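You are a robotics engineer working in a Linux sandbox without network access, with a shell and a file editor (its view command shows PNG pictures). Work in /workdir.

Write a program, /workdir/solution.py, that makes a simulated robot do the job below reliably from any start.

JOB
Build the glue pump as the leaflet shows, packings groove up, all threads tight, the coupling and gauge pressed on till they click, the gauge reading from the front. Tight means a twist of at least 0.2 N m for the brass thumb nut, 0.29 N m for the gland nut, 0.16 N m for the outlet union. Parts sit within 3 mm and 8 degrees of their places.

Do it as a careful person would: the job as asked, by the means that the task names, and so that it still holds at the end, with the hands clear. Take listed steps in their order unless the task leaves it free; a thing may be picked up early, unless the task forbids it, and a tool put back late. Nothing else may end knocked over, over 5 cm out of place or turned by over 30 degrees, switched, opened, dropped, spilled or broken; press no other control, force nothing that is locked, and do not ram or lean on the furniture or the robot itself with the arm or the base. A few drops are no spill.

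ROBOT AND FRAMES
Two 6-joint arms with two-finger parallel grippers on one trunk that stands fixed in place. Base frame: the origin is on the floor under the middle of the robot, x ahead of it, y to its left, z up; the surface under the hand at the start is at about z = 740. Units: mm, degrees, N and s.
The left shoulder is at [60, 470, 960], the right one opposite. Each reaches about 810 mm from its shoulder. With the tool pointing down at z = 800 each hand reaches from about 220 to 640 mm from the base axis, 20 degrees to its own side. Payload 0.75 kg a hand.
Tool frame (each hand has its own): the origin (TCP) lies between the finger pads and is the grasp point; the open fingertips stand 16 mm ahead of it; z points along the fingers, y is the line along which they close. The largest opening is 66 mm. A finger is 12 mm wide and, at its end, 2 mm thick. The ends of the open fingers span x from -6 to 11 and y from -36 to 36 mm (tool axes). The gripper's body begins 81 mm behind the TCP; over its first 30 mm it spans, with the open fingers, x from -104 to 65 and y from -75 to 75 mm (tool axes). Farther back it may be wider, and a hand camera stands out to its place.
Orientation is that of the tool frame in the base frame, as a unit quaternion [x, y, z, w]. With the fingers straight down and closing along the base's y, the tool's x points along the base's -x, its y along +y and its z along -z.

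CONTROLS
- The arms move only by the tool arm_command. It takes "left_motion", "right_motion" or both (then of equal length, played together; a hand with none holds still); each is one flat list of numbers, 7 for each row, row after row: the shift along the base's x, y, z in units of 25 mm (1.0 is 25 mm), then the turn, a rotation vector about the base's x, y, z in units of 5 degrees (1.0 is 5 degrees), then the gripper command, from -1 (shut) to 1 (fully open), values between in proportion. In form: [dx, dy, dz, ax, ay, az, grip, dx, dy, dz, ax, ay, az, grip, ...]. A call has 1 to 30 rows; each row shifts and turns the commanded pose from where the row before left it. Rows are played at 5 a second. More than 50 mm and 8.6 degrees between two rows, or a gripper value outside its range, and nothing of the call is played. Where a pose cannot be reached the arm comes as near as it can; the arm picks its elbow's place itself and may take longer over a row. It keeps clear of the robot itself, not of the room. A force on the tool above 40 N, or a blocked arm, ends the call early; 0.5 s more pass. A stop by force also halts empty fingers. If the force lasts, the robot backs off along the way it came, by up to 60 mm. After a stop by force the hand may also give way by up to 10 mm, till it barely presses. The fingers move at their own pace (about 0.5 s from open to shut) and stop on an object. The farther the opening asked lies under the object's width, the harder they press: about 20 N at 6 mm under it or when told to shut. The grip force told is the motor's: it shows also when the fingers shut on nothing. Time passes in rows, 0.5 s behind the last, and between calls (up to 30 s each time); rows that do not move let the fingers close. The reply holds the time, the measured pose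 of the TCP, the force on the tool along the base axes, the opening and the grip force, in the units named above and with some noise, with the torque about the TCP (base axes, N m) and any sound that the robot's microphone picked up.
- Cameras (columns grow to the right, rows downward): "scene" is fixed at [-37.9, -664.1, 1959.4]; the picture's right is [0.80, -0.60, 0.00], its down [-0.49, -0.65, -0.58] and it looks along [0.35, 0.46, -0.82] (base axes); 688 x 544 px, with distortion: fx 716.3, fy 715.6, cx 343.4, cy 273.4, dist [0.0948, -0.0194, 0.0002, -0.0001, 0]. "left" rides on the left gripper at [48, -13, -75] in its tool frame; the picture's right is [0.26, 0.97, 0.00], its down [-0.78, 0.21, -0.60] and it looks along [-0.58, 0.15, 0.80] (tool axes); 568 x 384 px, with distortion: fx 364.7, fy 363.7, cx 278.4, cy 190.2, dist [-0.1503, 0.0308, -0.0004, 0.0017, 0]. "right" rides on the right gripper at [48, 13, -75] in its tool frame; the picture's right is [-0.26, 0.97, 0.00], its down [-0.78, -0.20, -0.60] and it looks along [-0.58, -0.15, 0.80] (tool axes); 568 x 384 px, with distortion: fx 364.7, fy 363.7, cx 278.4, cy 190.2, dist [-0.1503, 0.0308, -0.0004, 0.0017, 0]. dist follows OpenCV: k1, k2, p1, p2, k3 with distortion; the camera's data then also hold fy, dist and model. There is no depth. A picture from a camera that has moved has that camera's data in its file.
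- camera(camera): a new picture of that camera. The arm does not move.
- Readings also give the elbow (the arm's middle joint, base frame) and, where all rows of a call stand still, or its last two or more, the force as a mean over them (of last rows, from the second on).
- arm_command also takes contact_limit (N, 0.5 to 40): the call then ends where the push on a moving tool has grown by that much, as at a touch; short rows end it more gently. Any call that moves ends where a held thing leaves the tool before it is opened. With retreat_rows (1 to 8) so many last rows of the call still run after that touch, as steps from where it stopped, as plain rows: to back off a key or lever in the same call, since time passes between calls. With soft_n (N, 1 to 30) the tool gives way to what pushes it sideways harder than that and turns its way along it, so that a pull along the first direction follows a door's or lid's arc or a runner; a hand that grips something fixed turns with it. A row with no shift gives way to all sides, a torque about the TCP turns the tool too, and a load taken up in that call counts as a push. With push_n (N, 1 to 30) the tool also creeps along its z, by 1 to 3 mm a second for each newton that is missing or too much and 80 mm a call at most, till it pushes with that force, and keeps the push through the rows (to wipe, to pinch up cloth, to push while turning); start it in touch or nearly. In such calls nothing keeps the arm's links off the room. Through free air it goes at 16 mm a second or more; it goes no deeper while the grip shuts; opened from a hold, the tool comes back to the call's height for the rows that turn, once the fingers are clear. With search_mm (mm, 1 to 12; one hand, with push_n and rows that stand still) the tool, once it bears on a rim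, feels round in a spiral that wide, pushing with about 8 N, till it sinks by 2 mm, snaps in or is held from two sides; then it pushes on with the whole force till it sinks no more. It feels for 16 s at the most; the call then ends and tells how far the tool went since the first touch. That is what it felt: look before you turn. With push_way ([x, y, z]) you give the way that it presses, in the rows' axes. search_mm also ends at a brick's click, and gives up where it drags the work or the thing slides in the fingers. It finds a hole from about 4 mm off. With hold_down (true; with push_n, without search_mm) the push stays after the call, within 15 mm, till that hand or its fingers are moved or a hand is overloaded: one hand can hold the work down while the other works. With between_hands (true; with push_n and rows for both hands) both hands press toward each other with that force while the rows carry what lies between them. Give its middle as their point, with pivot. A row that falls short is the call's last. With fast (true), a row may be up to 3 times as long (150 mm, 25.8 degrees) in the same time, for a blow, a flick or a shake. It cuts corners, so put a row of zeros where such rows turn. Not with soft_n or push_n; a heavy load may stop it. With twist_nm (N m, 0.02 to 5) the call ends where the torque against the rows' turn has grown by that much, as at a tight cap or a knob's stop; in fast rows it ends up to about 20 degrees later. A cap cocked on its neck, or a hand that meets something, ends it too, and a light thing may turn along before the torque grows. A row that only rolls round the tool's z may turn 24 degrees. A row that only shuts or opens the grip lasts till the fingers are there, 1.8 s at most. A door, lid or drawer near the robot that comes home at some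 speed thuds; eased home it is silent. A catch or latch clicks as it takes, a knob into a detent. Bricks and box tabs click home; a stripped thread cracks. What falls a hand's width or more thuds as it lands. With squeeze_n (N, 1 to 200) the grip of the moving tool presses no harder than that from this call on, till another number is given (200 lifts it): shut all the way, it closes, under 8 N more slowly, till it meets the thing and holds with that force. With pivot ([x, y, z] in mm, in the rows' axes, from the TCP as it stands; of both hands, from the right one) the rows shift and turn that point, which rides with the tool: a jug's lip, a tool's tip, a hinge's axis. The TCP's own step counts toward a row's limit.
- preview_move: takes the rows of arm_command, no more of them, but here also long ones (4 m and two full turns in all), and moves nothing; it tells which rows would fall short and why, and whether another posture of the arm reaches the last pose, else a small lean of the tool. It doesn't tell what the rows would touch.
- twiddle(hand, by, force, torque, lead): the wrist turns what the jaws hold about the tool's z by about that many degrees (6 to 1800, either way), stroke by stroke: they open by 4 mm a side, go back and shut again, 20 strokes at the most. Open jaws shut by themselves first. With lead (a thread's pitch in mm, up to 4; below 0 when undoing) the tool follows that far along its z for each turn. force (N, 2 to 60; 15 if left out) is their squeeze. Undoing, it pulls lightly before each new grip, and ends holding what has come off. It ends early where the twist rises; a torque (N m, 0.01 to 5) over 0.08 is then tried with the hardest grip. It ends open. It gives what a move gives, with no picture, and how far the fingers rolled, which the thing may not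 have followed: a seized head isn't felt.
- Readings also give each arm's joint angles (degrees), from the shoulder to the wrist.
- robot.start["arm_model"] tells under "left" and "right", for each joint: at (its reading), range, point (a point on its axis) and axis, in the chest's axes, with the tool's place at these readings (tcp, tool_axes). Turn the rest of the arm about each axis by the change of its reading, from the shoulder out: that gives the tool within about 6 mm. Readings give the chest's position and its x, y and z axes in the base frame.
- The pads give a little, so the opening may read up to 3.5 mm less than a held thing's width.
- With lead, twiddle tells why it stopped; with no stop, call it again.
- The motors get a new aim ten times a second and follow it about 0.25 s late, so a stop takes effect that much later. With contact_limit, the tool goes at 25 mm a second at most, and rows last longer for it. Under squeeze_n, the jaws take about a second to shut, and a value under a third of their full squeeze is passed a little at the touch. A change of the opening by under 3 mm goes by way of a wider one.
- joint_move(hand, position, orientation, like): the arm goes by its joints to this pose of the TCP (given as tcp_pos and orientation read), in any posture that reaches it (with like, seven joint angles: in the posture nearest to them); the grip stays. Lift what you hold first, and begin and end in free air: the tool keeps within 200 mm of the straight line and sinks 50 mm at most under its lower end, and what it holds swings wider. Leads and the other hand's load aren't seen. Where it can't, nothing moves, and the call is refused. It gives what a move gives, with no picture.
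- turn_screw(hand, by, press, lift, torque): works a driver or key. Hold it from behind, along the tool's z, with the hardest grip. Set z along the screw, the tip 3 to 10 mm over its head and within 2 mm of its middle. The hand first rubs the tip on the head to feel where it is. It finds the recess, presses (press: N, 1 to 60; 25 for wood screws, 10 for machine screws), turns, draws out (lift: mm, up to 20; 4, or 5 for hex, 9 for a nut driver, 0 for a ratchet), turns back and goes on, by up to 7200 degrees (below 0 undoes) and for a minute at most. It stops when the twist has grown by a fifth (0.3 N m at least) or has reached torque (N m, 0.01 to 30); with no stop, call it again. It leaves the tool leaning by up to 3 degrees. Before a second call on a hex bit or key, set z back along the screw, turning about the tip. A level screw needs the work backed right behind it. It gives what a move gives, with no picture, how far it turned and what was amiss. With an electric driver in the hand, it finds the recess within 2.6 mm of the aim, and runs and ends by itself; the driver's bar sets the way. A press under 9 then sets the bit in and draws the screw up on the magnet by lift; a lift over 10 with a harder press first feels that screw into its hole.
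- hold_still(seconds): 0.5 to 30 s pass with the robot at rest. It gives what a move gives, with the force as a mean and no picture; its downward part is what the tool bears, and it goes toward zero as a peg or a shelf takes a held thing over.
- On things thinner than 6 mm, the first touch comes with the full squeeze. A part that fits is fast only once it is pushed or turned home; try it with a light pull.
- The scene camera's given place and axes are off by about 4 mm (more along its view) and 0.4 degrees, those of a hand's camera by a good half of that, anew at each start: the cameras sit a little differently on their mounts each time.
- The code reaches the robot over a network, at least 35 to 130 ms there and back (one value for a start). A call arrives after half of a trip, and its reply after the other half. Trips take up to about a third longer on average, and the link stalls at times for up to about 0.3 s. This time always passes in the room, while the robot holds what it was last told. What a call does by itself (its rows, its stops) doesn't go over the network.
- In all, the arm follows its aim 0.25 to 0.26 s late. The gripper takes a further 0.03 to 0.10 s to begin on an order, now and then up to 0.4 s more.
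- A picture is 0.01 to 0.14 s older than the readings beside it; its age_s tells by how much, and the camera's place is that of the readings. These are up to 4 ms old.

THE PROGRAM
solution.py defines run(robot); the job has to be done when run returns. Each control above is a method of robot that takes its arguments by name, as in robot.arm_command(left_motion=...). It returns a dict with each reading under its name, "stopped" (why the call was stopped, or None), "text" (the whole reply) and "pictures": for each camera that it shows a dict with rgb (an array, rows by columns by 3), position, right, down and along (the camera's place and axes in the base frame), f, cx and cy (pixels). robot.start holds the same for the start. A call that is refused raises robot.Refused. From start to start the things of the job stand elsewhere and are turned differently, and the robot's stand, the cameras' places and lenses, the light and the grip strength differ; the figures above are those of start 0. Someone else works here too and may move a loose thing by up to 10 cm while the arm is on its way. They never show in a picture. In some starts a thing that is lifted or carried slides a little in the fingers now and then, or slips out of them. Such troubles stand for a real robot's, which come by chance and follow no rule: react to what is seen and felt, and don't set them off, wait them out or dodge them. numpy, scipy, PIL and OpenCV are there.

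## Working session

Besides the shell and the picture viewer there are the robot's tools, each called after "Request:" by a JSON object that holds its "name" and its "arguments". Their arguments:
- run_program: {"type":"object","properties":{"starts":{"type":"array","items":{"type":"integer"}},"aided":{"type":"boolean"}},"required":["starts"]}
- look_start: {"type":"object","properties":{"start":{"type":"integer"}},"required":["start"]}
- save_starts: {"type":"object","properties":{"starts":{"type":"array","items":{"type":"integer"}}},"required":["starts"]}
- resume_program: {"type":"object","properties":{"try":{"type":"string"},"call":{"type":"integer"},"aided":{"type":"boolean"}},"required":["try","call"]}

Start 0 reads:
clock: 0.0
left_tcp_pos: [377.7, 180.8, 1006.5]
left_orientation: [0.0, 1.0, 0.004, -0.004]
left_contact_force: [-0.9, -1.0, 0.3]
left_wrist_torque: [0.0, 0.02, -0.03]
left_opening: 66.0
left_finger_force: 0.1
left_joint angles: [42.3, 14.6, 0.0, 81.0, 0.0, 85.1, 42.3]
left_elbow: [159.0, 380.0, 1235.0]
right_tcp_pos: [265.6, -116.4, 1084.0]
right_orientation: [0.0, 1.0, -0.005, -0.004]
right_contact_force: [-0.4, -0.1, -1.7]
right_wrist_torque: [-0.02, 0.02, 0.03]
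right_opening: 66.0
right_finger_force: 0.0
right_joint angles: [59.8, 10.8, 0.0, 71.5, 0.1, 98.5, 59.7]
right_elbow: [117.0, -371.1, 1243.9]
chest position: [0.1, 0.1, 960.0]
chest axes: [[1.0, -0.0002, 0.0], [0.0002, 1.0, 0.0], [0.0, 0.0, 1.0]]
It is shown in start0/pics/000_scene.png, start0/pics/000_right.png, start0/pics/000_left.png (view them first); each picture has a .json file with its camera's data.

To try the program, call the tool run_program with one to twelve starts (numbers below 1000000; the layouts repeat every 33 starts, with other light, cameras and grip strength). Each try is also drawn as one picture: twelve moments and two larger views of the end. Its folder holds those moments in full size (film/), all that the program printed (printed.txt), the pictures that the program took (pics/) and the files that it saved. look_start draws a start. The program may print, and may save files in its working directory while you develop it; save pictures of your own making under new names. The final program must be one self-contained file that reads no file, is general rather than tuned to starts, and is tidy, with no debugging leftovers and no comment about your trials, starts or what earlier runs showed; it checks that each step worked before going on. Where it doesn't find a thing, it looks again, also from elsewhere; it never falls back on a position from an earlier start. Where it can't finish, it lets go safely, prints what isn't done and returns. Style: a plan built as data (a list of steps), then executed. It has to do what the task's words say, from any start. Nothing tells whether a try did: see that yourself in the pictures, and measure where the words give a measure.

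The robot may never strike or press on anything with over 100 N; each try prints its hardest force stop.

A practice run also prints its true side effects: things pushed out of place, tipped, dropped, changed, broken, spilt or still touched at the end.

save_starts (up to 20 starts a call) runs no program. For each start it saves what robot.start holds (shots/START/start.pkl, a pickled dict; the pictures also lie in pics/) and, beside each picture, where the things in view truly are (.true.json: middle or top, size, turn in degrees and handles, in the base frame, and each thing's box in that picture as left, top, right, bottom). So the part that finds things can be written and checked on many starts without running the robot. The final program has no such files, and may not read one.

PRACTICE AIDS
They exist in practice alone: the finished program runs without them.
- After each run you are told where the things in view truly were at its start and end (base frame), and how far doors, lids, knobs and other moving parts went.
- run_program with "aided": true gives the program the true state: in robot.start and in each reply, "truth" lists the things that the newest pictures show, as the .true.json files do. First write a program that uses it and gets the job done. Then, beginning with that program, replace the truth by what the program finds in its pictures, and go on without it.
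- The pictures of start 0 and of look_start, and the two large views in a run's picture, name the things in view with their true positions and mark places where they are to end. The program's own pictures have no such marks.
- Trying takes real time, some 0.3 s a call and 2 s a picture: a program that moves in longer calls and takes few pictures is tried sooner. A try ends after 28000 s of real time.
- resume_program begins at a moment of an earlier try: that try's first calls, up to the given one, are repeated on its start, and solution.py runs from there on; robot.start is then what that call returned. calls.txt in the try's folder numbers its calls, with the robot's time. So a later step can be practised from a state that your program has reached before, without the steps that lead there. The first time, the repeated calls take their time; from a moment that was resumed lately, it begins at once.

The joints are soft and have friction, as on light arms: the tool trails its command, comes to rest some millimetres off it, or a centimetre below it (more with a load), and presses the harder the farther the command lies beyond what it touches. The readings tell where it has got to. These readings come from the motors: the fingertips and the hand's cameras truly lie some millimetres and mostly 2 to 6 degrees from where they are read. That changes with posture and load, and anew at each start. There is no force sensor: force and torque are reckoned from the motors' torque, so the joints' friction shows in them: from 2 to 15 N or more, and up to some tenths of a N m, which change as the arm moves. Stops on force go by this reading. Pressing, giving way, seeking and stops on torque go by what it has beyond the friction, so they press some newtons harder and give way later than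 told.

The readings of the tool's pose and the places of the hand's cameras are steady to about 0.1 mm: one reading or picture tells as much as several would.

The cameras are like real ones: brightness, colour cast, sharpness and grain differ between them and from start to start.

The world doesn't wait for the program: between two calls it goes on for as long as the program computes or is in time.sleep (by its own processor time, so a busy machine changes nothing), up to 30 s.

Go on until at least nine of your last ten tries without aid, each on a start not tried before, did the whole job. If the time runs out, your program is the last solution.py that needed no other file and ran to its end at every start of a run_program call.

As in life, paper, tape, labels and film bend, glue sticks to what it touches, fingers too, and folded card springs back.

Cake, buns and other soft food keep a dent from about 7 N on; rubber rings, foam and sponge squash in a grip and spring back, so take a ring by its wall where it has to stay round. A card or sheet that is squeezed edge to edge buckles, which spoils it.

```bash
cd /workdir; ls -laR . | head -50; cat start0/pics/*.json; nproc; free -g; python3 -c "import cv2, scipy, numpy; print(cv2.__version__, scipy.__version__, numpy.__version__)"; pip list 2>/dev/null
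```

```text
.:
total 16
drwxr-xr-x  4 agent agent 4096 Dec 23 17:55 .
drwxr-xr-x 22 root  root  4096 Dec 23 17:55 ..
drwxr-xr-x  2 agent agent 4096 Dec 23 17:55 pics
drwxr-xr-x  3 agent agent 4096 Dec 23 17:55 start0

./pics:
total 8
drwxr-xr-x 2 agent agent 4096 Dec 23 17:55 .
drwxr-xr-x 4 agent agent 4096 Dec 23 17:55 ..

./start0:
total 12
drwxr-xr-x 3 agent agent 4096 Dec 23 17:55 .
drwxr-xr-x 4 agent agent 4096 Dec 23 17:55 ..
drwxr-xr-x 2 agent agent 4096 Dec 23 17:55 pics

./start0/pics:
total 1080
drwxr-xr-x 2 agent agent   4096 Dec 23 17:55 .
drwxr-xr-x 3 agent agent   4096 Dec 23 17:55 ..
-rw-r--r-- 1 agent agent    274 Jan  1  1970 000_left.json
-rw-r--r-- 1 agent agent 284938 Jan  1  1970 000_left.png
-rw-r--r-- 1 agent agent    276 Jan  1  1970 000_right.json
-rw-r--r-- 1 agent agent 285445 Jan  1  1970 000_right.png
-rw-r--r-- 1 agent agent    275 Jan  1  1970 000_scene.json
-rw-r--r-- 1 agent agent 509031 Jan  1  1970 000_scene.png
{"position": [330.9, 167.7, 1080.7], "right": [-0.2554, 0.9668, 0.0109], "down": [0.7802, 0.1994, 0.5929], "along": [0.571, 0.1599, -0.8052], "f": 364.7, "cx": 278.4, "cy": 190.2, "fy": 363.7, "dist": [-0.1503, 0.0308, -0.0004, 0.0017, 0], "model": "radial", "age_s": 0.039}{"position": [218.5, -102.8, 1158.5], "right": [0.2555, 0.9667, -0.0112], "down": [0.7794, -0.1991, 0.594], "along": [0.572, -0.1605, -0.8044], "f": 364.7, "cx": 278.4, "cy": 190.2, "fy": 363.7, "dist": [-0.1503, 0.0308, -0.0004, 0.0017, 0], "model": "radial", "age_s": 0.046}{"position": [-37.9, -664.1, 1959.4], "right": [0.7985, -0.602, 0.0], "down": [-0.4924, -0.6531, -0.5753], "along": [0.3463, 0.4594, -0.8179], "f": 716.3, "cx": 343.4, "cy": 273.4, "fy": 715.6, "dist": [0.0948, -0.0194, 0.0002, -0.0001, 0], "model": "radial", "age_s": 0.051}2
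               total        used        free      shared  buff/cache   available
Mem:               3           0           3           0           0           3
Swap:              0           0           0
4.12.0 1.16.1 2.3.5
```

View /workdir/start0/pics/000_scene.png

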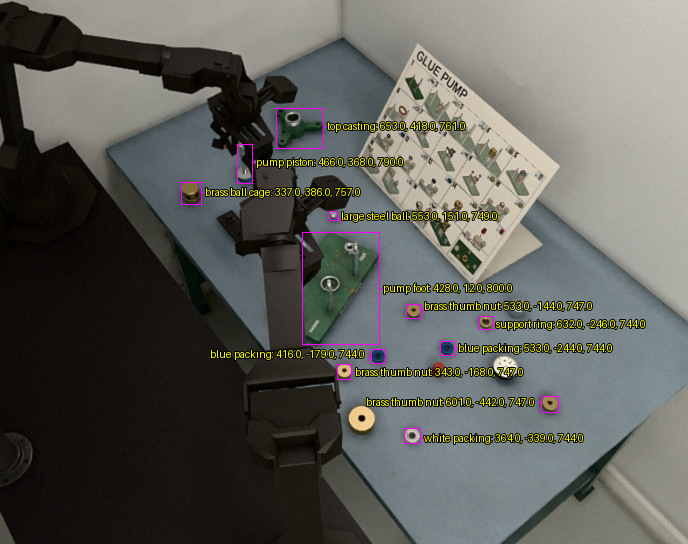

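View /workdir/start0/pics/000_right.png

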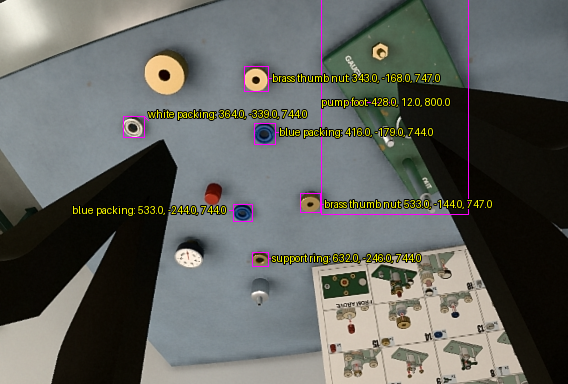

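View /workdir/start0/pics/000_left.png

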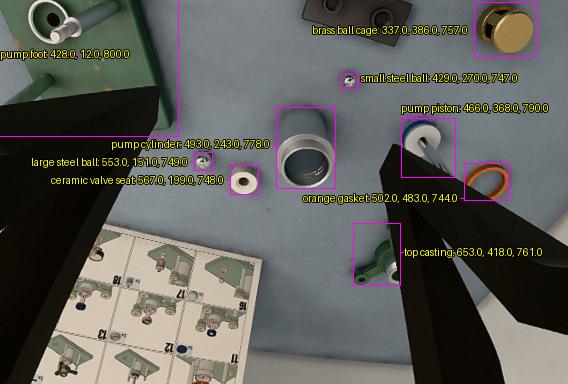

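Request:
{"name": "save_starts", "arguments": {"starts": [0,1,2,3,4,5,6,7,8,9,10,11,12,13,14,15,16,17,18,19]}}

```text
shots/0: start.pkl, pics/000_scene.true.json, pics/000_right.true.json, pics/000_left.true.json
shots/1: start.pkl, pics/000_scene.true.json, pics/000_right.true.json, pics/000_left.true.json
shots/2: start.pkl, pics/000_scene.true.json, pics/000_right.true.json, pics/000_left.true.json
shots/3: start.pkl, pics/000_scene.true.json, pics/000_right.true.json, pics/000_left.true.json
shots/4: start.pkl, pics/000_scene.true.json, pics/000_right.true.json, pics/000_left.true.json
shots/5: start.pkl, pics/000_scene.true.json, pics/000_right.true.json, pics/000_left.true.json
shots/6: start.pkl, pics/000_scene.true.json, pics/000_right.true.json, pics/000_left.true.json
shots/7: start.pkl, pics/000_scene.true.json, pics/000_right.true.json, pics/000_left.true.json
shots/8: start.pkl, pics/000_scene.true.json, pics/000_right.true.json, pics/000_left.true.json
shots/9: start.pkl, pics/000_scene.true.json, pics/000_right.true.json, pics/000_left.true.json
shots/10: start.pkl, pics/000_scene.true.json, pics/000_right.true.json, pics/000_left.true.json
shots/11: start.pkl, pics/000_scene.true.json, pics/000_right.true.json, pics/000_left.true.json
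shots/12: start.pkl, pics/000_scene.true.json, pics/000_right.true.json, pics/000_left.true.json
shots/13: start.pkl, pics/000_scene.true.json, pics/000_right.true.json, pics/000_left.true.json
shots/14: start.pkl, pics/000_scene.true.json, pics/000_right.true.json, pics/000_left.true.json
shots/15: start.pkl, pics/000_scene.true.json, pics/000_right.true.json, pics/000_left.true.json
shots/16: start.pkl, pics/000_scene.true.json, pics/000_right.true.json, pics/000_left.true.json
shots/17: start.pkl, pics/000_scene.true.json, pics/000_right.true.json, pics/000_left.true.json
shots/18: start.pkl, pics/000_scene.true.json, pics/000_right.true.json, pics/000_left.true.json
shots/19: start.pkl, pics/000_scene.true.json, pics/000_right.true.json, pics/000_left.true.json
```

Request:
{"name": "look_start", "arguments": {"start": 1}}

```text
clock: 0.0
left_tcp_pos: [454.2, 387.4, 992.4]
left_orientation: [0.001, 1.0, 0.002, -0.005]
left_contact_force: [0.0, 0.1, 0.6]
left_wrist_torque: [0.01, 0.04, 0.01]
left_opening: 66.0
left_finger_force: 0.0
left_joint angles: [11.8, 9.8, 0.0, 90.5, 0.0, 80.4, 11.7]
left_elbow: [167.0, 447.0, 1246.1]
right_tcp_pos: [343.3, -87.4, 1016.0]
right_orientation: [0.0, 1.0, -0.006, -0.003]
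right_contact_force: [-0.9, 0.4, -0.1]
right_wrist_torque: [0.03, -0.02, 0.01]
right_opening: 66.0
right_finger_force: 0.1
right_joint angles: [53.5, 24.7, 0.0, 63.8, 0.0, 92.4, 53.4]
right_elbow: [167.1, -325.8, 1208.1]
chest position: [0.2, 0.2, 960.1]
chest axes: [[1.0, -0.0002, 0.0], [0.0002, 1.0, 0.0], [0.0, 0.0, 1.0]]
pictures: runs/002_start1/pics/000_scene.png, runs/002_start1/pics/000_right.png, runs/002_start1/pics/000_left.png
```

```bash
cd /workdir; ls -R shots/0 runs; python3 -c "
import pickle
d=pickle.load(open('shots/0/start.pkl','rb'))
for k,v in d.items():
    if k=='pictures':
        for c,p in v.items(): print(c,{a:(b.shape if a=='rgb' else b) for a,b in p.items()})
    else: print(k,':',v)
"; for c in scene right left; do echo $c; python3 -c "
import json
d=json.load(open('shots/0/pics/000_$c.true.json'))
print(type(d))
for t in (d if isinstance(d,list) else d.items()): print(t)
"; done
```

```text
runs:
002_start1

runs/002_start1:
pics

runs/002_start1/pics:
000_left.json
000_left.png
000_right.json
000_right.png
000_scene.json
000_scene.png

shots/0:
pics
start.pkl

shots/0/pics:
000_left.json
000_left.png
000_left.true.json
000_right.json
000_right.png
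000_right.true.json
000_scene.json
000_scene.png
000_scene.true.json
stopped : None
text : clock: 0.0
left_tcp_pos: [377.7, 180.8, 1006.5]
left_orientation: [0.0, 1.0, 0.004, -0.004]
left_contact_force: [-0.9, -1.0, 0.3]
left_wrist_torque: [0.0, 0.02, -0.03]
left_opening: 66.0
left_finger_force: 0.1
left_joint angles: [42.3, 14.6, 0.0, 81.0, 0.0, 85.1, 42.3]
left_elbow: [159.0, 380.0, 1235.0]
right_tcp_pos: [265.6, -116.4, 1084.0]
right_orientation: [0.0, 1.0, -0.005, -0.004]
right_contact_force: [-0.4, -0.1, -1.7]
right_wrist_torque: [-0.02, 0.02, 0.03]
right_opening: 66.0
right_finger_force: 0.0
right_joint angles: [59.8, 10.8, 0.0, 71.5, 0.1, 98.5, 59.7]
right_elbow: [117.0, -371.1, 1243.9]
chest position: [0.1, 0.1, 960.0]
chest axes: [[1.0, -0.0002, 0.0], [0.0002, 1.0, 0.0], [0.0, 0.0, 1.0]]
clock : 0.0
left_tcp_pos : [377.7, 180.8, 1006.5]
left_orientation : [0.0, 1.0, 0.004, -0.004]
left_contact_force : [-0.9, -1.0, 0.3]
left_wrist_torque : [0.0, 0.02, -0.03]
left_opening : 66.0
left_finger_force : 0.1
left_joint angles : [42.3, 14.6, 0.0, 81.0, 0.0, 85.1, 42.3]
left_elbow : [159.0, 380.0, 1235.0]
right_tcp_pos : [265.6, -116.4, 1084.0]
right_orientation : [0.0, 1.0, -0.005, -0.004]
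right_contact_force : [-0.4, -0.1, -1.7]
right_wrist_torque : [-0.02, 0.02, 0.03]
right_opening : 66.0
right_finger_force : 0.0
right_joint angles : [59.8, 10.8, 0.0, 71.5, 0.1, 98.5, 59.7]
right_elbow : [117.0, -371.1, 1243.9]
chest position : [0.1, 0.1, 960.0]
chest axes : [[1.0, -0.0002, 0.0], [0.0002, 1.0, 0.0], [0.0, 0.0, 1.0]]
scene {'position': array([ -37.9, -664.1, 1959.4]), 'right': array([ 0.7985, -0.602 ,  0.    ]), 'down': array([-0.4924, -0.6531, -0.5753]), 'along': array([ 0.3463,  0.4594, -0.8179]), 'f': 716.3, 'cx': 343.4, 'cy': 273.4, 'fy': 715.6, 'dist': array([ 0.0948, -0.0194,  0.0002, -0.0001,  0.    ]), 'model': 'radial', 'age_s': 0.051, 'rgb': (544, 688, 3)}
right {'position': array([ 218.5, -102.8, 1158.5]), 'right': array([ 0.2555,  0.9667, -0.0112]), 'down': array([ 0.7794, -0.1991,  0.594 ]), 'along': array([ 0.572 , -0.1605, -0.8044]), 'f': 364.7, 'cx': 278.4, 'cy': 190.2, 'fy': 363.7, 'dist': array([-0.1503,  0.0308, -0.0004,  0.0017,  0.    ]), 'model': 'radial', 'age_s': 0.046, 'rgb': (384, 568, 3)}
left {'position': array([ 330.9,  167.7, 1080.7]), 'right': array([-0.2554,  0.9668,  0.0109]), 'down': array([0.7802, 0.1994, 0.5929]), 'along': array([ 0.571 ,  0.1599, -0.8052]), 'f': 364.7, 'cx': 278.4, 'cy': 190.2, 'fy': 363.7, 'dist': array([-0.1503,  0.0308, -0.0004,  0.0017,  0.    ]), 'model': 'radial', 'age_s': 0.039, 'rgb': (384, 568, 3)}
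arm_model : {'left': {'at': [42.33, 14.59, 0.0, 80.98, -0.04, 85.14, 42.28], 'range': [[-175.0, 175.0], [-104.0, 70.0], [0.0, 0.0], [2.0, 178.0], [-175.0, 175.0], [-105.0, 126.0], [-175.0, 175.0]], 'point': [[60.0, 470.0, -48.0], [60.0, 470.0, 0.0], [60.0, 470.0, 0.0], [158.5, 380.3, 275.3], [305.6, 246.3, 255.9], [379.2, 179.2, 246.3], [378.3, 180.2, 141.5]], 'axis': [[0.0, 0.0, -1.0], [0.6734, 0.7393, 0.0], [0.0, 0.0, 0.0], [0.6734, 0.7393, 0.0], [-0.7358, 0.6702, 0.0969], [0.6735, 0.7392, 0.0006], [0.0087, -0.0088, 0.9999]], 'slides': [False, False, False, False, False, False, False], 'tcp': [377.5, 181.0, 46.5], 'tool_axes': [[-1.0, 0.0001, 0.0079], [0.0002, 1.0, 0.0088], [-0.0079, 0.0088, -0.9999]]}, 'right': {'at': [59.81, 10.75, 0.0, 71.52, 0.06, 98.47, 59.72], 'range': [[-175.0, 175.0], [-104.0, 70.0], [0.0, 0.0], [2.0, 178.0], [-175.0, 175.0], [-105.0, 126.0], [-175.0, 175.0]], 'point': [[60.0, -470.0, -48.1], [60.0, -470.0, 0.0], [60.0, -470.0, 0.0], [117.6, -371.0, 283.6], [217.2, -199.7, 310.5], [267.0, -114.1, 324.0], [266.3, -115.2, 219.2]], 'axis': [[0.0, 0.0, 1.0], [-0.8644, 0.5028, 0.0], [0.0, 0.0, 0.0], [-0.8644, 0.5028, 0.0], [0.4983, 0.8565, 0.1344], [-0.8644, 0.5027, 0.001], [-0.0074, -0.0108, -0.9999]], 'slides': [False, False, False, False, False, False, False], 'tcp': [265.6, -116.2, 124.2], 'tool_axes': [[-1.0, -0.0009, 0.0066], [-0.001, 0.9999, -0.0108], [-0.0066, -0.0108, -0.9999]]}}
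scene
<class 'dict'>
('time_s', 0.0)
('things', [{'name': 'pump foot', 'centre': [428.0, 12.0, 800.0], 'size': [244.0, 122.0, 121.0], 'yaw': 23.0, 'tilt': 0, 'foot_top_z': [740.0, 861.0], 'box': [302, 232, 379, 344]}, {'name': 'ceramic valve seat', 'centre': [567.0, 199.0, 748.0], 'size': [30.0, 30.0, 16.0], 'yaw': 9.0, 'tilt': 0, 'foot_top_z': [740.0, 756.0]}, {'name': 'large steel ball', 'centre': [553.0, 151.0, 749.0], 'size': [19.0, 19.0, 19.0], 'yaw': -56.0, 'tilt': 0, 'foot_top_z': [740.0, 759.0], 'box': [329, 211, 337, 220]}, {'name': 'brass ball cage', 'centre': [337.0, 386.0, 757.0], 'size': [37.0, 37.0, 34.0], 'yaw': -148.0, 'tilt': 0, 'foot_top_z': [740.0, 774.0], 'box': [181, 182, 201, 204]}, {'name': 'pump cylinder', 'centre': [493.0, 243.0, 778.0], 'size': [54.0, 54.0, 76.0], 'yaw': 50.0, 'tilt': 0, 'foot_top_z': [740.0, 816.0]}, {'name': 'orange gasket', 'centre': [502.0, 483.0, 744.0], 'size': [55.0, 55.0, 8.0], 'yaw': -143.0, 'tilt': 0, 'foot_top_z': [740.0, 748.0]}, {'name': 'pump piston', 'centre': [466.0, 368.0, 790.0], 'size': [38.0, 38.0, 101.0], 'yaw': 157.0, 'tilt': 0, 'foot_top_z': [740.0, 841.0], 'box': [237, 144, 252, 183]}, {'name': 'top casting', 'centre': [653.0, 418.0, 761.0], 'size': [123.0, 110.0, 43.0], 'yaw': -122.0, 'tilt': 0, 'foot_top_z': [740.0, 783.0], 'box': [276, 108, 323, 148]}, {'name': 'support ring', 'centre': [632.0, -246.0, 744.0], 'size': [26.0, 26.0, 8.0], 'yaw': 74.0, 'tilt': 0, 'foot_top_z': [740.0, 748.0], 'box': [479, 316, 492, 329]}, {'name': 'blue packing', 'centre': [416.0, -179.0, 744.0], 'size': [26.0, 26.0, 8.0], 'yaw': 115.0, 'tilt': 0, 'foot_top_z': [740.0, 748.0], 'box': [371, 349, 385, 363]}, {'name': 'white packing', 'centre': [364.0, -339.0, 744.0], 'size': [26.0, 26.0, 8.0], 'yaw': -74.0, 'tilt': 0, 'foot_top_z':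 [740.0, 748.0], 'box': [404, 428, 420, 443]}, {'name': 'blue packing', 'centre': [533.0, -244.0, 744.0], 'size': [26.0, 26.0, 8.0], 'yaw': -68.0, 'tilt': 0, 'foot_top_z': [740.0, 748.0], 'box': [440, 341, 454, 355]}, {'name': 'small steel ball', 'centre': [429.0, 270.0, 747.0], 'size': [14.0, 14.0, 14.0], 'yaw': 73.0, 'tilt': 0, 'foot_top_z': [740.0, 754.0]}, {'name': 'brass thumb nut', 'centre': [533.0, -144.0, 747.0], 'size': [27.0, 27.0, 15.0], 'yaw': -81.0, 'tilt': 0, 'foot_top_z': [740.0, 755.0], 'box': [406, 304, 420, 318]}, {'name': 'brass thumb nut', 'centre': [343.0, -168.0, 747.0], 'size': [27.0, 27.0, 15.0], 'yaw': -141.0, 'tilt': 0, 'foot_top_z': [740.0, 755.0], 'box': [337, 364, 351, 379]}, {'name': 'brass thumb nut', 'centre': [601.0, -442.0, 747.0], 'size': [27.0, 27.0, 15.0], 'yaw': -83.0, 'tilt': 0, 'foot_top_z': [740.0, 755.0], 'box': [541, 396, 558, 412]}])
right
<class 'dict'>
('time_s', 0.0)
('things', [{'name': 'pump foot', 'centre': [428.0, 12.0, 800.0], 'size': [244.0, 122.0, 121.0], 'yaw': 23.0, 'tilt': 0, 'foot_top_z': [740.0, 861.0], 'box': [321, -9, 468, 214]}, {'name': 'ceramic valve seat', 'centre': [567.0, 199.0, 748.0], 'size': [30.0, 30.0, 16.0], 'yaw': 9.0, 'tilt': 0, 'foot_top_z': [740.0, 756.0]}, {'name': 'large steel ball', 'centre': [553.0, 151.0, 749.0], 'size': [19.0, 19.0, 19.0], 'yaw': -56.0, 'tilt': 0, 'foot_top_z': [740.0, 759.0]}, {'name': 'brass ball cage', 'centre': [337.0, 386.0, 757.0], 'size': [37.0, 37.0, 34.0], 'yaw': -148.0, 'tilt': 0, 'foot_top_z': [740.0, 774.0]}, {'name': 'pump cylinder', 'centre': [493.0, 243.0, 778.0], 'size': [54.0, 54.0, 76.0], 'yaw': 50.0, 'tilt': 0, 'foot_top_z': [740.0, 816.0]}, {'name': 'orange gasket', 'centre': [502.0, 483.0, 744.0], 'size': [55.0, 55.0, 8.0], 'yaw': -143.0, 'tilt': 0, 'foot_top_z':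 [740.0, 748.0]}, {'name': 'pump piston', 'centre': [466.0, 368.0, 790.0], 'size': [38.0, 38.0, 101.0], 'yaw': 157.0, 'tilt': 0, 'foot_top_z': [740.0, 841.0]}, {'name': 'top casting', 'centre': [653.0, 418.0, 761.0], 'size': [123.0, 110.0, 43.0], 'yaw': -122.0, 'tilt': 0, 'foot_top_z': [740.0, 783.0]}, {'name': 'support ring', 'centre': [632.0, -246.0, 744.0], 'size': [26.0, 26.0, 8.0], 'yaw': 74.0, 'tilt': 0, 'foot_top_z': [740.0, 748.0], 'box': [252, 252, 268, 266]}, {'name': 'blue packing', 'centre': [416.0, -179.0, 744.0], 'size': [26.0, 26.0, 8.0], 'yaw': 115.0, 'tilt': 0, 'foot_top_z': [740.0, 748.0], 'box': [254, 123, 275, 144]}, {'name': 'white packing', 'centre': [364.0, -339.0, 744.0], 'size': [26.0, 26.0, 8.0], 'yaw': -74.0, 'tilt': 0, 'foot_top_z': [740.0, 748.0], 'box': [123, 116, 144, 137]}, {'name': 'blue packing', 'centre': [533.0, -244.0, 744.0], 'size': [26.0, 26.0, 8.0], 'yaw': -68.0, 'tilt': 0, 'foot_top_z': [740.0, 748.0], 'box': [233, 204, 252, 221]}, {'name': 'small steel ball', 'centre': [429.0, 270.0, 747.0], 'size': [14.0, 14.0, 14.0], 'yaw': 73.0, 'tilt': 0, 'foot_top_z': [740.0, 754.0]}, {'name': 'brass thumb nut', 'centre': [533.0, -144.0, 747.0], 'size': [27.0, 27.0, 15.0], 'yaw': -81.0, 'tilt': 0, 'foot_top_z': [740.0, 755.0], 'box': [300, 193, 320, 212]}, {'name': 'brass thumb nut', 'centre': [343.0, -168.0, 747.0], 'size': [27.0, 27.0, 15.0], 'yaw': -141.0, 'tilt': 0, 'foot_top_z': [740.0, 755.0], 'box': [244, 66, 268, 91]}, {'name': 'brass thumb nut', 'centre': [601.0, -442.0, 747.0], 'size': [27.0, 27.0, 15.0], 'yaw': -83.0, 'tilt': 0, 'foot_top_z': [740.0, 755.0]}])
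left
<class 'dict'>
('time_s', 0.0)
('things', [{'name': 'pump foot', 'centre': [428.0, 12.0, 800.0], 'size': [244.0, 122.0, 121.0], 'yaw': 23.0, 'tilt': 0, 'foot_top_z': [740.0, 861.0], 'box': [-16, -22, 178, 136]}, {'name': 'ceramic valve seat', 'centre': [567.0, 199.0, 748.0], 'size': [30.0, 30.0, 16.0], 'yaw': 9.0, 'tilt': 0, 'foot_top_z': [740.0, 756.0], 'box': [230, 165, 258, 194]}, {'name': 'large steel ball', 'centre': [553.0, 151.0, 749.0], 'size': [19.0, 19.0, 19.0], 'yaw': -56.0, 'tilt': 0, 'foot_top_z': [740.0, 759.0], 'box': [194, 152, 212, 170]}, {'name': 'brass ball cage', 'centre': [337.0, 386.0, 757.0], 'size': [37.0, 37.0, 34.0], 'yaw': -148.0, 'tilt': 0, 'foot_top_z': [740.0, 774.0], 'box': [474, 2, 536, 56]}, {'name': 'pump cylinder', 'centre': [493.0, 243.0, 778.0], 'size': [54.0, 54.0, 76.0], 'yaw': 50.0, 'tilt': 0, 'foot_top_z': [740.0, 816.0], 'box': [276, 107, 335, 188]}, {'name': 'orange gasket', 'centre': [502.0, 483.0, 744.0], 'size': [55.0, 55.0, 8.0], 'yaw': -143.0, 'tilt': 0, 'foot_top_z': [740.0, 748.0], 'box': [464, 163, 508, 200]}, {'name': 'pump piston', 'centre': [466.0, 368.0, 790.0], 'size': [38.0, 38.0, 101.0], 'yaw': 157.0, 'tilt': 0, 'foot_top_z': [740.0, 841.0], 'box': [401, 118, 455, 177]}, {'name': 'top casting', 'centre': [653.0, 418.0, 761.0], 'size': [123.0, 110.0, 43.0], 'yaw': -122.0, 'tilt': 0, 'foot_top_z': [740.0, 783.0], 'box': [353, 223, 400, 285]}, {'name': 'support ring', 'centre': [632.0, -246.0, 744.0], 'size': [26.0, 26.0, 8.0], 'yaw': 74.0, 'tilt': 0, 'foot_top_z': [740.0, 748.0]}, {'name': 'blue packing', 'centre': [416.0, -179.0, 744.0], 'size': [26.0, 26.0, 8.0], 'yaw': 115.0, 'tilt': 0, 'foot_top_z': [740.0, 748.0]}, {'name': 'white packing', 'centre': [364.0, -339.0, 744.0], 'size': [26.0, 26.0, 8.0], 'yaw':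 -74.0, 'tilt': 0, 'foot_top_z': [740.0, 748.0]}, {'name': 'blue packing', 'centre': [533.0, -244.0, 744.0], 'size': [26.0, 26.0, 8.0], 'yaw': -68.0, 'tilt': 0, 'foot_top_z': [740.0, 748.0]}, {'name': 'small steel ball', 'centre': [429.0, 270.0, 747.0], 'size': [14.0, 14.0, 14.0], 'yaw': 73.0, 'tilt': 0, 'foot_top_z': [740.0, 754.0], 'box': [341, 73, 357, 88]}, {'name': 'brass thumb nut', 'centre': [533.0, -144.0, 747.0], 'size': [27.0, 27.0, 15.0], 'yaw': -81.0, 'tilt': 0, 'foot_top_z': [740.0, 755.0]}, {'name': 'brass thumb nut', 'centre': [343.0, -168.0, 747.0], 'size': [27.0, 27.0, 15.0], 'yaw': -141.0, 'tilt': 0, 'foot_top_z': [740.0, 755.0]}, {'name': 'brass thumb nut', 'centre': [601.0, -442.0, 747.0], 'size': [27.0, 27.0, 15.0], 'yaw': -83.0, 'tilt': 0, 'foot_top_z': [740.0, 755.0]}])
```

View /workdir/runs/002_start1/pics/000_scene.png

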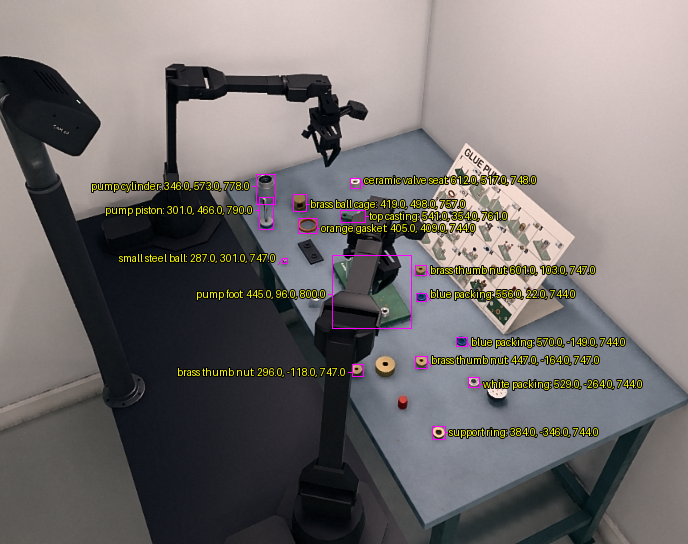

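Request:
{"name": "save_starts", "arguments": {"starts": [20,21,22,23,24,25,26,27,28,29,30,31,32]}}

```text
shots/20: start.pkl, pics/000_scene.true.json, pics/000_right.true.json, pics/000_left.true.json
shots/21: start.pkl, pics/000_scene.true.json, pics/000_right.true.json, pics/000_left.true.json
shots/22: start.pkl, pics/000_scene.true.json, pics/000_right.true.json, pics/000_left.true.json
shots/23: start.pkl, pics/000_scene.true.json, pics/000_right.true.json, pics/000_left.true.json
shots/24: start.pkl, pics/000_scene.true.json, pics/000_right.true.json, pics/000_left.true.json
shots/25: start.pkl, pics/000_scene.true.json, pics/000_right.true.json, pics/000_left.true.json
shots/26: start.pkl, pics/000_scene.true.json, pics/000_right.true.json, pics/000_left.true.json
shots/27: start.pkl, pics/000_scene.true.json, pics/000_right.true.json, pics/000_left.true.json
shots/28: start.pkl, pics/000_scene.true.json, pics/000_right.true.json, pics/000_left.true.json
shots/29: start.pkl, pics/000_scene.true.json, pics/000_right.true.json, pics/000_left.true.json
shots/30: start.pkl, pics/000_scene.true.json, pics/000_right.true.json, pics/000_left.true.json
shots/31: start.pkl, pics/000_scene.true.json, pics/000_right.true.json, pics/000_left.true.json
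shots/32: start.pkl, pics/000_scene.true.json, pics/000_right.true.json, pics/000_left.true.json
```

```bash
cd /workdir; mkdir -p tmp; python3 -c "
import json,pickle,numpy as np,cv2
for s in range(33):
    d=json.load(open(f'shots/{s}/pics/000_scene.true.json'))
    p=pickle.load(open(f'shots/{s}/start.pkl','rb'))
    f=[t for t in d['things'] if t['name']=='pump foot']
    am=p['arm_model']
    print(s,len(d['things']),f[0]['centre'] if f else None,f[0]['yaw'] if f else None,f[0]['size'],p['pictures']['scene']['position'],round(p['pictures']['scene']['f']),round(p['pictures']['left']['f']),p['pictures']['left']['rgb'].shape,am['left']['point'][1],p['chest position'],p['left_tcp_pos'],p['right_tcp_pos'])
import collections
P=collections.defaultdict(list)
for s in range(33):
    d=json.load(open(f'shots/{s}/pics/000_scene.true.json'))
    for t in d['things']: P[t['name']].append(t['centre']+t['size']+[t['tilt']])
for k,v in P.items():
    v=np.array(v);print(k,len(v),v.min(0),v.max(0))
ims=[cv2.imread(f'shots/{s}/pics/000_scene.png') for s in range(33)]
for k in range(0,33,6):
    l=ims[k:k+6]
    while len(l)<6:l.append(l[0]*0)
    cv2.imwrite(f'tmp/sc{k}.jpg',np.vstack([np.hstack(l[:3]),np.hstack(l[3:])]))
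"
```

```text
0 16 [428.0, 12.0, 800.0] 23.0 [244.0, 122.0, 121.0] [ -37.9 -664.1 1959.4] 716 365 (384, 568, 3) [60.0, 470.0, 0.0] [0.1, 0.1, 960.0] [377.7, 180.8, 1006.5] [265.6, -116.4, 1084.0]
1 16 [445.0, 96.0, 800.0] -94.0 [244.0, 122.0, 121.0] [ -174.5 -1022.1  2128.4] 716 365 (384, 568, 3) [60.0, 470.0, 0.0] [0.2, 0.2, 960.1] [454.2, 387.4, 992.4] [343.3, -87.4, 1016.0]
2 16 [431.0, 133.0, 800.0] -126.0 [244.0, 122.0, 121.0] [-305.  -439.8 1947.6] 716 365 (384, 568, 3) [60.0, 470.0, 0.0] [0.0, 0.1, 960.0] [371.6, 360.9, 1008.0] [352.8, -30.5, 1013.1]
3 16 [444.0, 59.0, 800.0] -73.0 [244.0, 122.0, 121.0] [-132.     9.5 1498.2] 305 365 (384, 568, 3) [60.0, 470.0, 0.0] [0.0, -0.0, 960.0] [311.7, 168.3, 1054.9] [337.8, -104.8, 992.0]
4 16 [434.0, 169.0, 800.0] -91.0 [244.0, 122.0, 121.0] [-246.4 -468.4 1421. ] 652 365 (384, 568, 3) [60.0, 470.0, 0.0] [-0.0, 0.1, 959.9] [415.9, 265.6, 1008.3] [346.5, -73.0, 995.4]
5 16 [564.0, 12.0, 800.0] -87.0 [244.0, 122.0, 121.0] [  12.5 -932.6 1719.6] 716 365 (384, 568, 3) [60.0, 470.0, 0.0] [-0.0, 0.0, 959.9] [409.0, 221.6, 1007.9] [341.7, -90.9, 1019.0]
6 16 [451.0, 67.0, 800.0] 158.0 [244.0, 122.0, 121.0] [ 265.5 -788.6 1437.6] 646 365 (384, 568, 3) [60.0, 470.0, 0.0] [-0.2, 0.0, 959.9] [329.6, 128.4, 1011.1] [334.8, -114.1, 1011.0]
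7 16 [414.0, 86.0, 800.0] -95.0 [244.0, 122.0, 121.0] [-298.8 -970.9 2107.5] 716 365 (384, 568, 3) [60.0, 470.0, 0.0] [-0.1, 0.0, 960.1] [374.1, 186.5, 1023.8] [345.1, -77.8, 1006.4]
8 16 [463.0, 177.0, 800.0] 154.0 [244.0, 122.0, 121.0] [ 205.4 -784.6 1948.7] 716 365 (384, 568, 3) [60.0, 470.0, 0.0] [0.1, 0.1, 960.0] [361.5, 211.0, 1055.4] [348.0, -62.7, 993.0]
9 16 [428.0, 126.0, 800.0] 176.0 [244.0, 122.0, 121.0] [  77.9 -691.6 1218.9] 593 365 (384, 568, 3) [60.0, 470.0, 0.0] [-0.1, 0.0, 959.9] [358.7, 215.3, 1052.7] [343.7, -84.0, 1018.4]
10 16 [504.0, -30.0, 800.0] -1.0 [244.0, 122.0, 121.0] [   85.  -1036.7  1578.1] 716 365 (384, 568, 3) [60.0, 470.0, 0.0] [-0.2, -0.0, 960.2] [334.1, 118.1, 1048.3] [373.9, -187.2, 1001.5]
11 16 [484.0, 90.0, 800.0] -75.0 [244.0, 122.0, 121.0] [ 216.  -602.5 1643.7] 497 365 (384, 568, 3) [60.0, 470.0, 0.0] [-0.0, 0.0, 960.0] [376.4, 180.8, 982.0] [390.0, -150.5, 960.2]
12 16 [419.0, 135.0, 800.0] -91.0 [244.0, 122.0, 121.0] [ -95.7 -830.7 1713.3] 716 365 (384, 568, 3) [60.0, 470.0, 0.0] [0.0, 0.1, 960.1] [340.2, 243.0, 1036.3] [350.5, -48.0, 998.6]
13 16 [420.0, 113.0, 800.0] -102.0 [244.0, 122.0, 121.0] [-197.2 -260.1 1635.7] 515 365 (384, 568, 3) [60.0, 470.0, 0.0] [-0.0, -0.1, 960.1] [357.4, 217.2, 1034.7] [330.4, -127.8, 1040.4]
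14 16 [552.0, 1.0, 800.0] -85.0 [244.0, 122.0, 121.0] [  51.9 -786.3 1188.2] 708 365 (384, 568, 3) [60.0, 470.0, 0.0] [-0.0, -0.0, 959.9] [332.9, 122.0, 1049.6] [365.2, -204.5, 996.0]
15 16 [445.0, 49.0, 800.0] -99.0 [244.0, 122.0, 121.0] [ -25.4  212.3 1801.3] 550 365 (384, 568, 3) [60.0, 470.0, 0.0] [0.1, 0.0, 960.0] [377.2, 364.4, 1050.7] [352.9, -19.8, 956.8]
16 16 [488.0, -41.0, 800.0] 88.0 [244.0, 122.0, 121.0] [ 167.3 -767.7 1396. ] 694 365 (384, 568, 3) [60.0, 470.0, 0.0] [-0.2, -0.2, 960.0] [307.1, 176.8, 1084.3] [323.3, -144.3, 1031.0]
17 16 [472.0, 129.0, 800.0] -90.0 [244.0, 122.0, 121.0] [ 230.8 -562.2 1597. ] 568 365 (384, 568, 3) [60.0, 470.0, 0.0] [0.0, -0.1, 959.9] [318.8, 153.9, 1057.0] [327.5, -133.8, 1004.0]
18 16 [422.0, 96.0, 800.0] 90.0 [244.0, 122.0, 121.0] [ 121.5 -794.  1240.2] 715 365 (384, 568, 3) [60.0, 470.0, 0.0] [-0.0, -0.1, 960.0] [310.7, 169.9, 1060.8] [345.0, -80.5, 1011.2]
19 16 [397.0, 100.0, 800.0] -91.0 [244.0, 122.0, 121.0] [ 197.3 -714.7 1273.8] 590 365 (384, 568, 3) [60.0, 470.0, 0.0] [-0.1, 0.3, 960.0] [368.5, 268.0, 1031.0] [346.5, -72.8, 1026.7]
20 16 [444.0, 71.0, 800.0] -158.0 [244.0, 122.0, 121.0] [ -470.7 -1108.5  1940.1] 716 365 (384, 568, 3) [60.0, 470.0, 0.0] [-0.0, 0.2, 960.0] [347.7, 232.7, 1082.5] [285.9, -51.5, 1082.2]
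21 16 [440.0, 120.0, 800.0] -178.0 [244.0, 122.0, 121.0] [ -11.1  -78.2 2130.2] 716 365 (384, 568, 3) [60.0, 470.0, 0.0] [0.1, -0.0, 959.9] [404.0, 374.0, 1052.2] [289.1, -22.8, 1042.5]
22 16 [435.0, 108.0, 800.0] -97.0 [244.0, 122.0, 121.0] [-367.4 -733.7 1627.5] 716 365 (384, 568, 3) [60.0, 470.0, 0.0] [-0.1, -0.1, 960.2] [315.1, 162.7, 1051.3] [339.9, -99.5, 1035.7]
23 16 [372.0, 23.0, 800.0] -86.0 [244.0, 122.0, 121.0] [ 198.3 -746.8 1441.7] 679 365 (384, 568, 3) [60.0, 470.0, 0.0] [0.1, 0.1, 960.0] [349.1, 230.8, 1075.6] [335.3, -113.9, 1019.1]
24 16 [512.0, 101.0, 800.0] -87.0 [244.0, 122.0, 121.0] [ 106.2 -816.3 1268.6] 558 365 (384, 568, 3) [60.0, 470.0, 0.0] [0.0, 0.1, 959.9] [329.6, 257.9, 1050.9] [335.4, -113.1, 982.2]
25 16 [454.0, 168.0, 800.0] 68.0 [244.0, 122.0, 121.0] [-331.  -718.  1556.9] 716 365 (384, 568, 3) [60.0, 470.0, 0.0] [-0.1, 0.2, 960.0] [354.4, 374.9, 1004.6] [352.9, 18.2, 957.2]
26 16 [474.0, 110.0, 800.0] -74.0 [244.0, 122.0, 121.0] [  70.8 -314.1 1671.4] 595 365 (384, 568, 3) [60.0, 470.0, 0.0] [0.1, 0.0, 960.1] [384.5, 163.2, 960.6] [382.0, -170.8, 983.4]
27 16 [373.0, 111.0, 800.0] -91.0 [244.0, 122.0, 121.0] [  64.2  160.  1873.3] 543 365 (384, 568, 3) [60.0, 470.0, 0.0] [0.1, -0.2, 960.1] [337.5, 329.7, 989.1] [348.8, -59.3, 1018.8]
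28 16 [468.0, 16.0, 800.0] -86.0 [244.0, 122.0, 121.0] [ 107.3 -803.9 1091.6] 652 365 (384, 568, 3) [60.0, 470.0, 0.0] [-0.2, -0.0, 960.0] [359.4, 214.3, 1038.2] [283.3, -62.4, 1036.1]
29 16 [414.0, 76.0, 800.0] 20.0 [244.0, 122.0, 121.0] [-269.4 -438.8 1468.6] 628 365 (384, 568, 3) [60.0, 470.0, 0.0] [0.1, -0.0, 960.0] [352.3, 225.8, 1068.4] [339.5, -100.3, 1033.9]
30 16 [448.0, 75.0, 800.0] 18.0 [244.0, 122.0, 121.0] [ 322.6 -677.4 1588.4] 558 365 (384, 568, 3) [60.0, 470.0, 0.0] [0.0, -0.1, 960.1] [368.3, 197.7, 981.8] [263.1, -122.0, 1068.7]
31 16 [482.0, 14.0, 800.0] -90.0 [244.0, 122.0, 121.0] [-125.3 -864.9 1756. ] 716 365 (384, 568, 3) [60.0, 470.0, 0.0] [0.0, -0.0, 960.1] [355.2, 221.8, 1077.8] [339.4, -100.3, 1002.6]
32 16 [444.0, 149.0, 800.0] -100.0 [244.0, 122.0, 121.0] [ -31.3  640.4 1668.9] 638 365 (384, 568, 3) [60.0, 470.0, 0.0] [0.0, 0.1, 960.1] [338.2, 398.0, 1014.7] [353.2, 16.1, 956.8]
pump foot 33 [372. -41. 800. 244. 122. 121.   0.] [564. 177. 800. 244. 122. 121.   0.]
ceramic valve seat 32 [217.  86. 748.  30.  30.  16.   0.] [612. 594. 748.  30.  30.  16.   0.]
large steel ball 30 [234. -20. 749.  19.  19.  19.   0.] [667. 657. 749.  19.  19.  19.   0.]
brass ball cage 33 [219. 134. 757.  37.  37.  34.   0.] [646. 648. 757.  37.  37.  34.   0.]
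pump cylinder 33 [228.   8. 778.  54.  54.  76.   0.] [569. 573. 778.  54.  54.  76.   0.]
orange gasket 32 [264. 130. 744.  55.  55.   8.   0.] [580. 593. 744.  55.  55.   8.   0.]
pump piston 33 [246. 129. 790.  38.  38. 101.   0.] [667. 710. 790.  38.  38. 101.   0.]
top casting 33 [353. 169. 761. 123. 110.  43.   0.] [721. 483. 761. 123. 110.  43.   0.]
support ring 32 [ 246. -395.  744.   26.   26.    8.    0.] [665. 148. 744.  26.  26.   8.   0.]
blue packing 66 [ 238. -308.  744.   26.   26.    8.    0.] [570.  27. 744.  26.  26.   8.   0.]
white packing 33 [ 220. -356.  744.   26.   26.    8.    0.] [604. -40. 744.  26.  26.   8.   0.]
small steel ball 31 [226. -91. 747.  14.  14.  14.   0.] [568. 613. 755.  14.  14.  14.   0.]
brass thumb nut 98 [ 231. -444.  747.   27.   27.   15.    0.] [676. 118. 747.  27.  27.  15.   0.]
gland nut 7 [ 252. -387.  751.   46.   46.   22.    0.] [604. -75. 751.  46.  46.  22.   0.]
red rod coupling 2 [ 261. -333.  753.   22.   22.   25.    0.] [ 355. -101.  753.   22.   22.   25.    0.]
```

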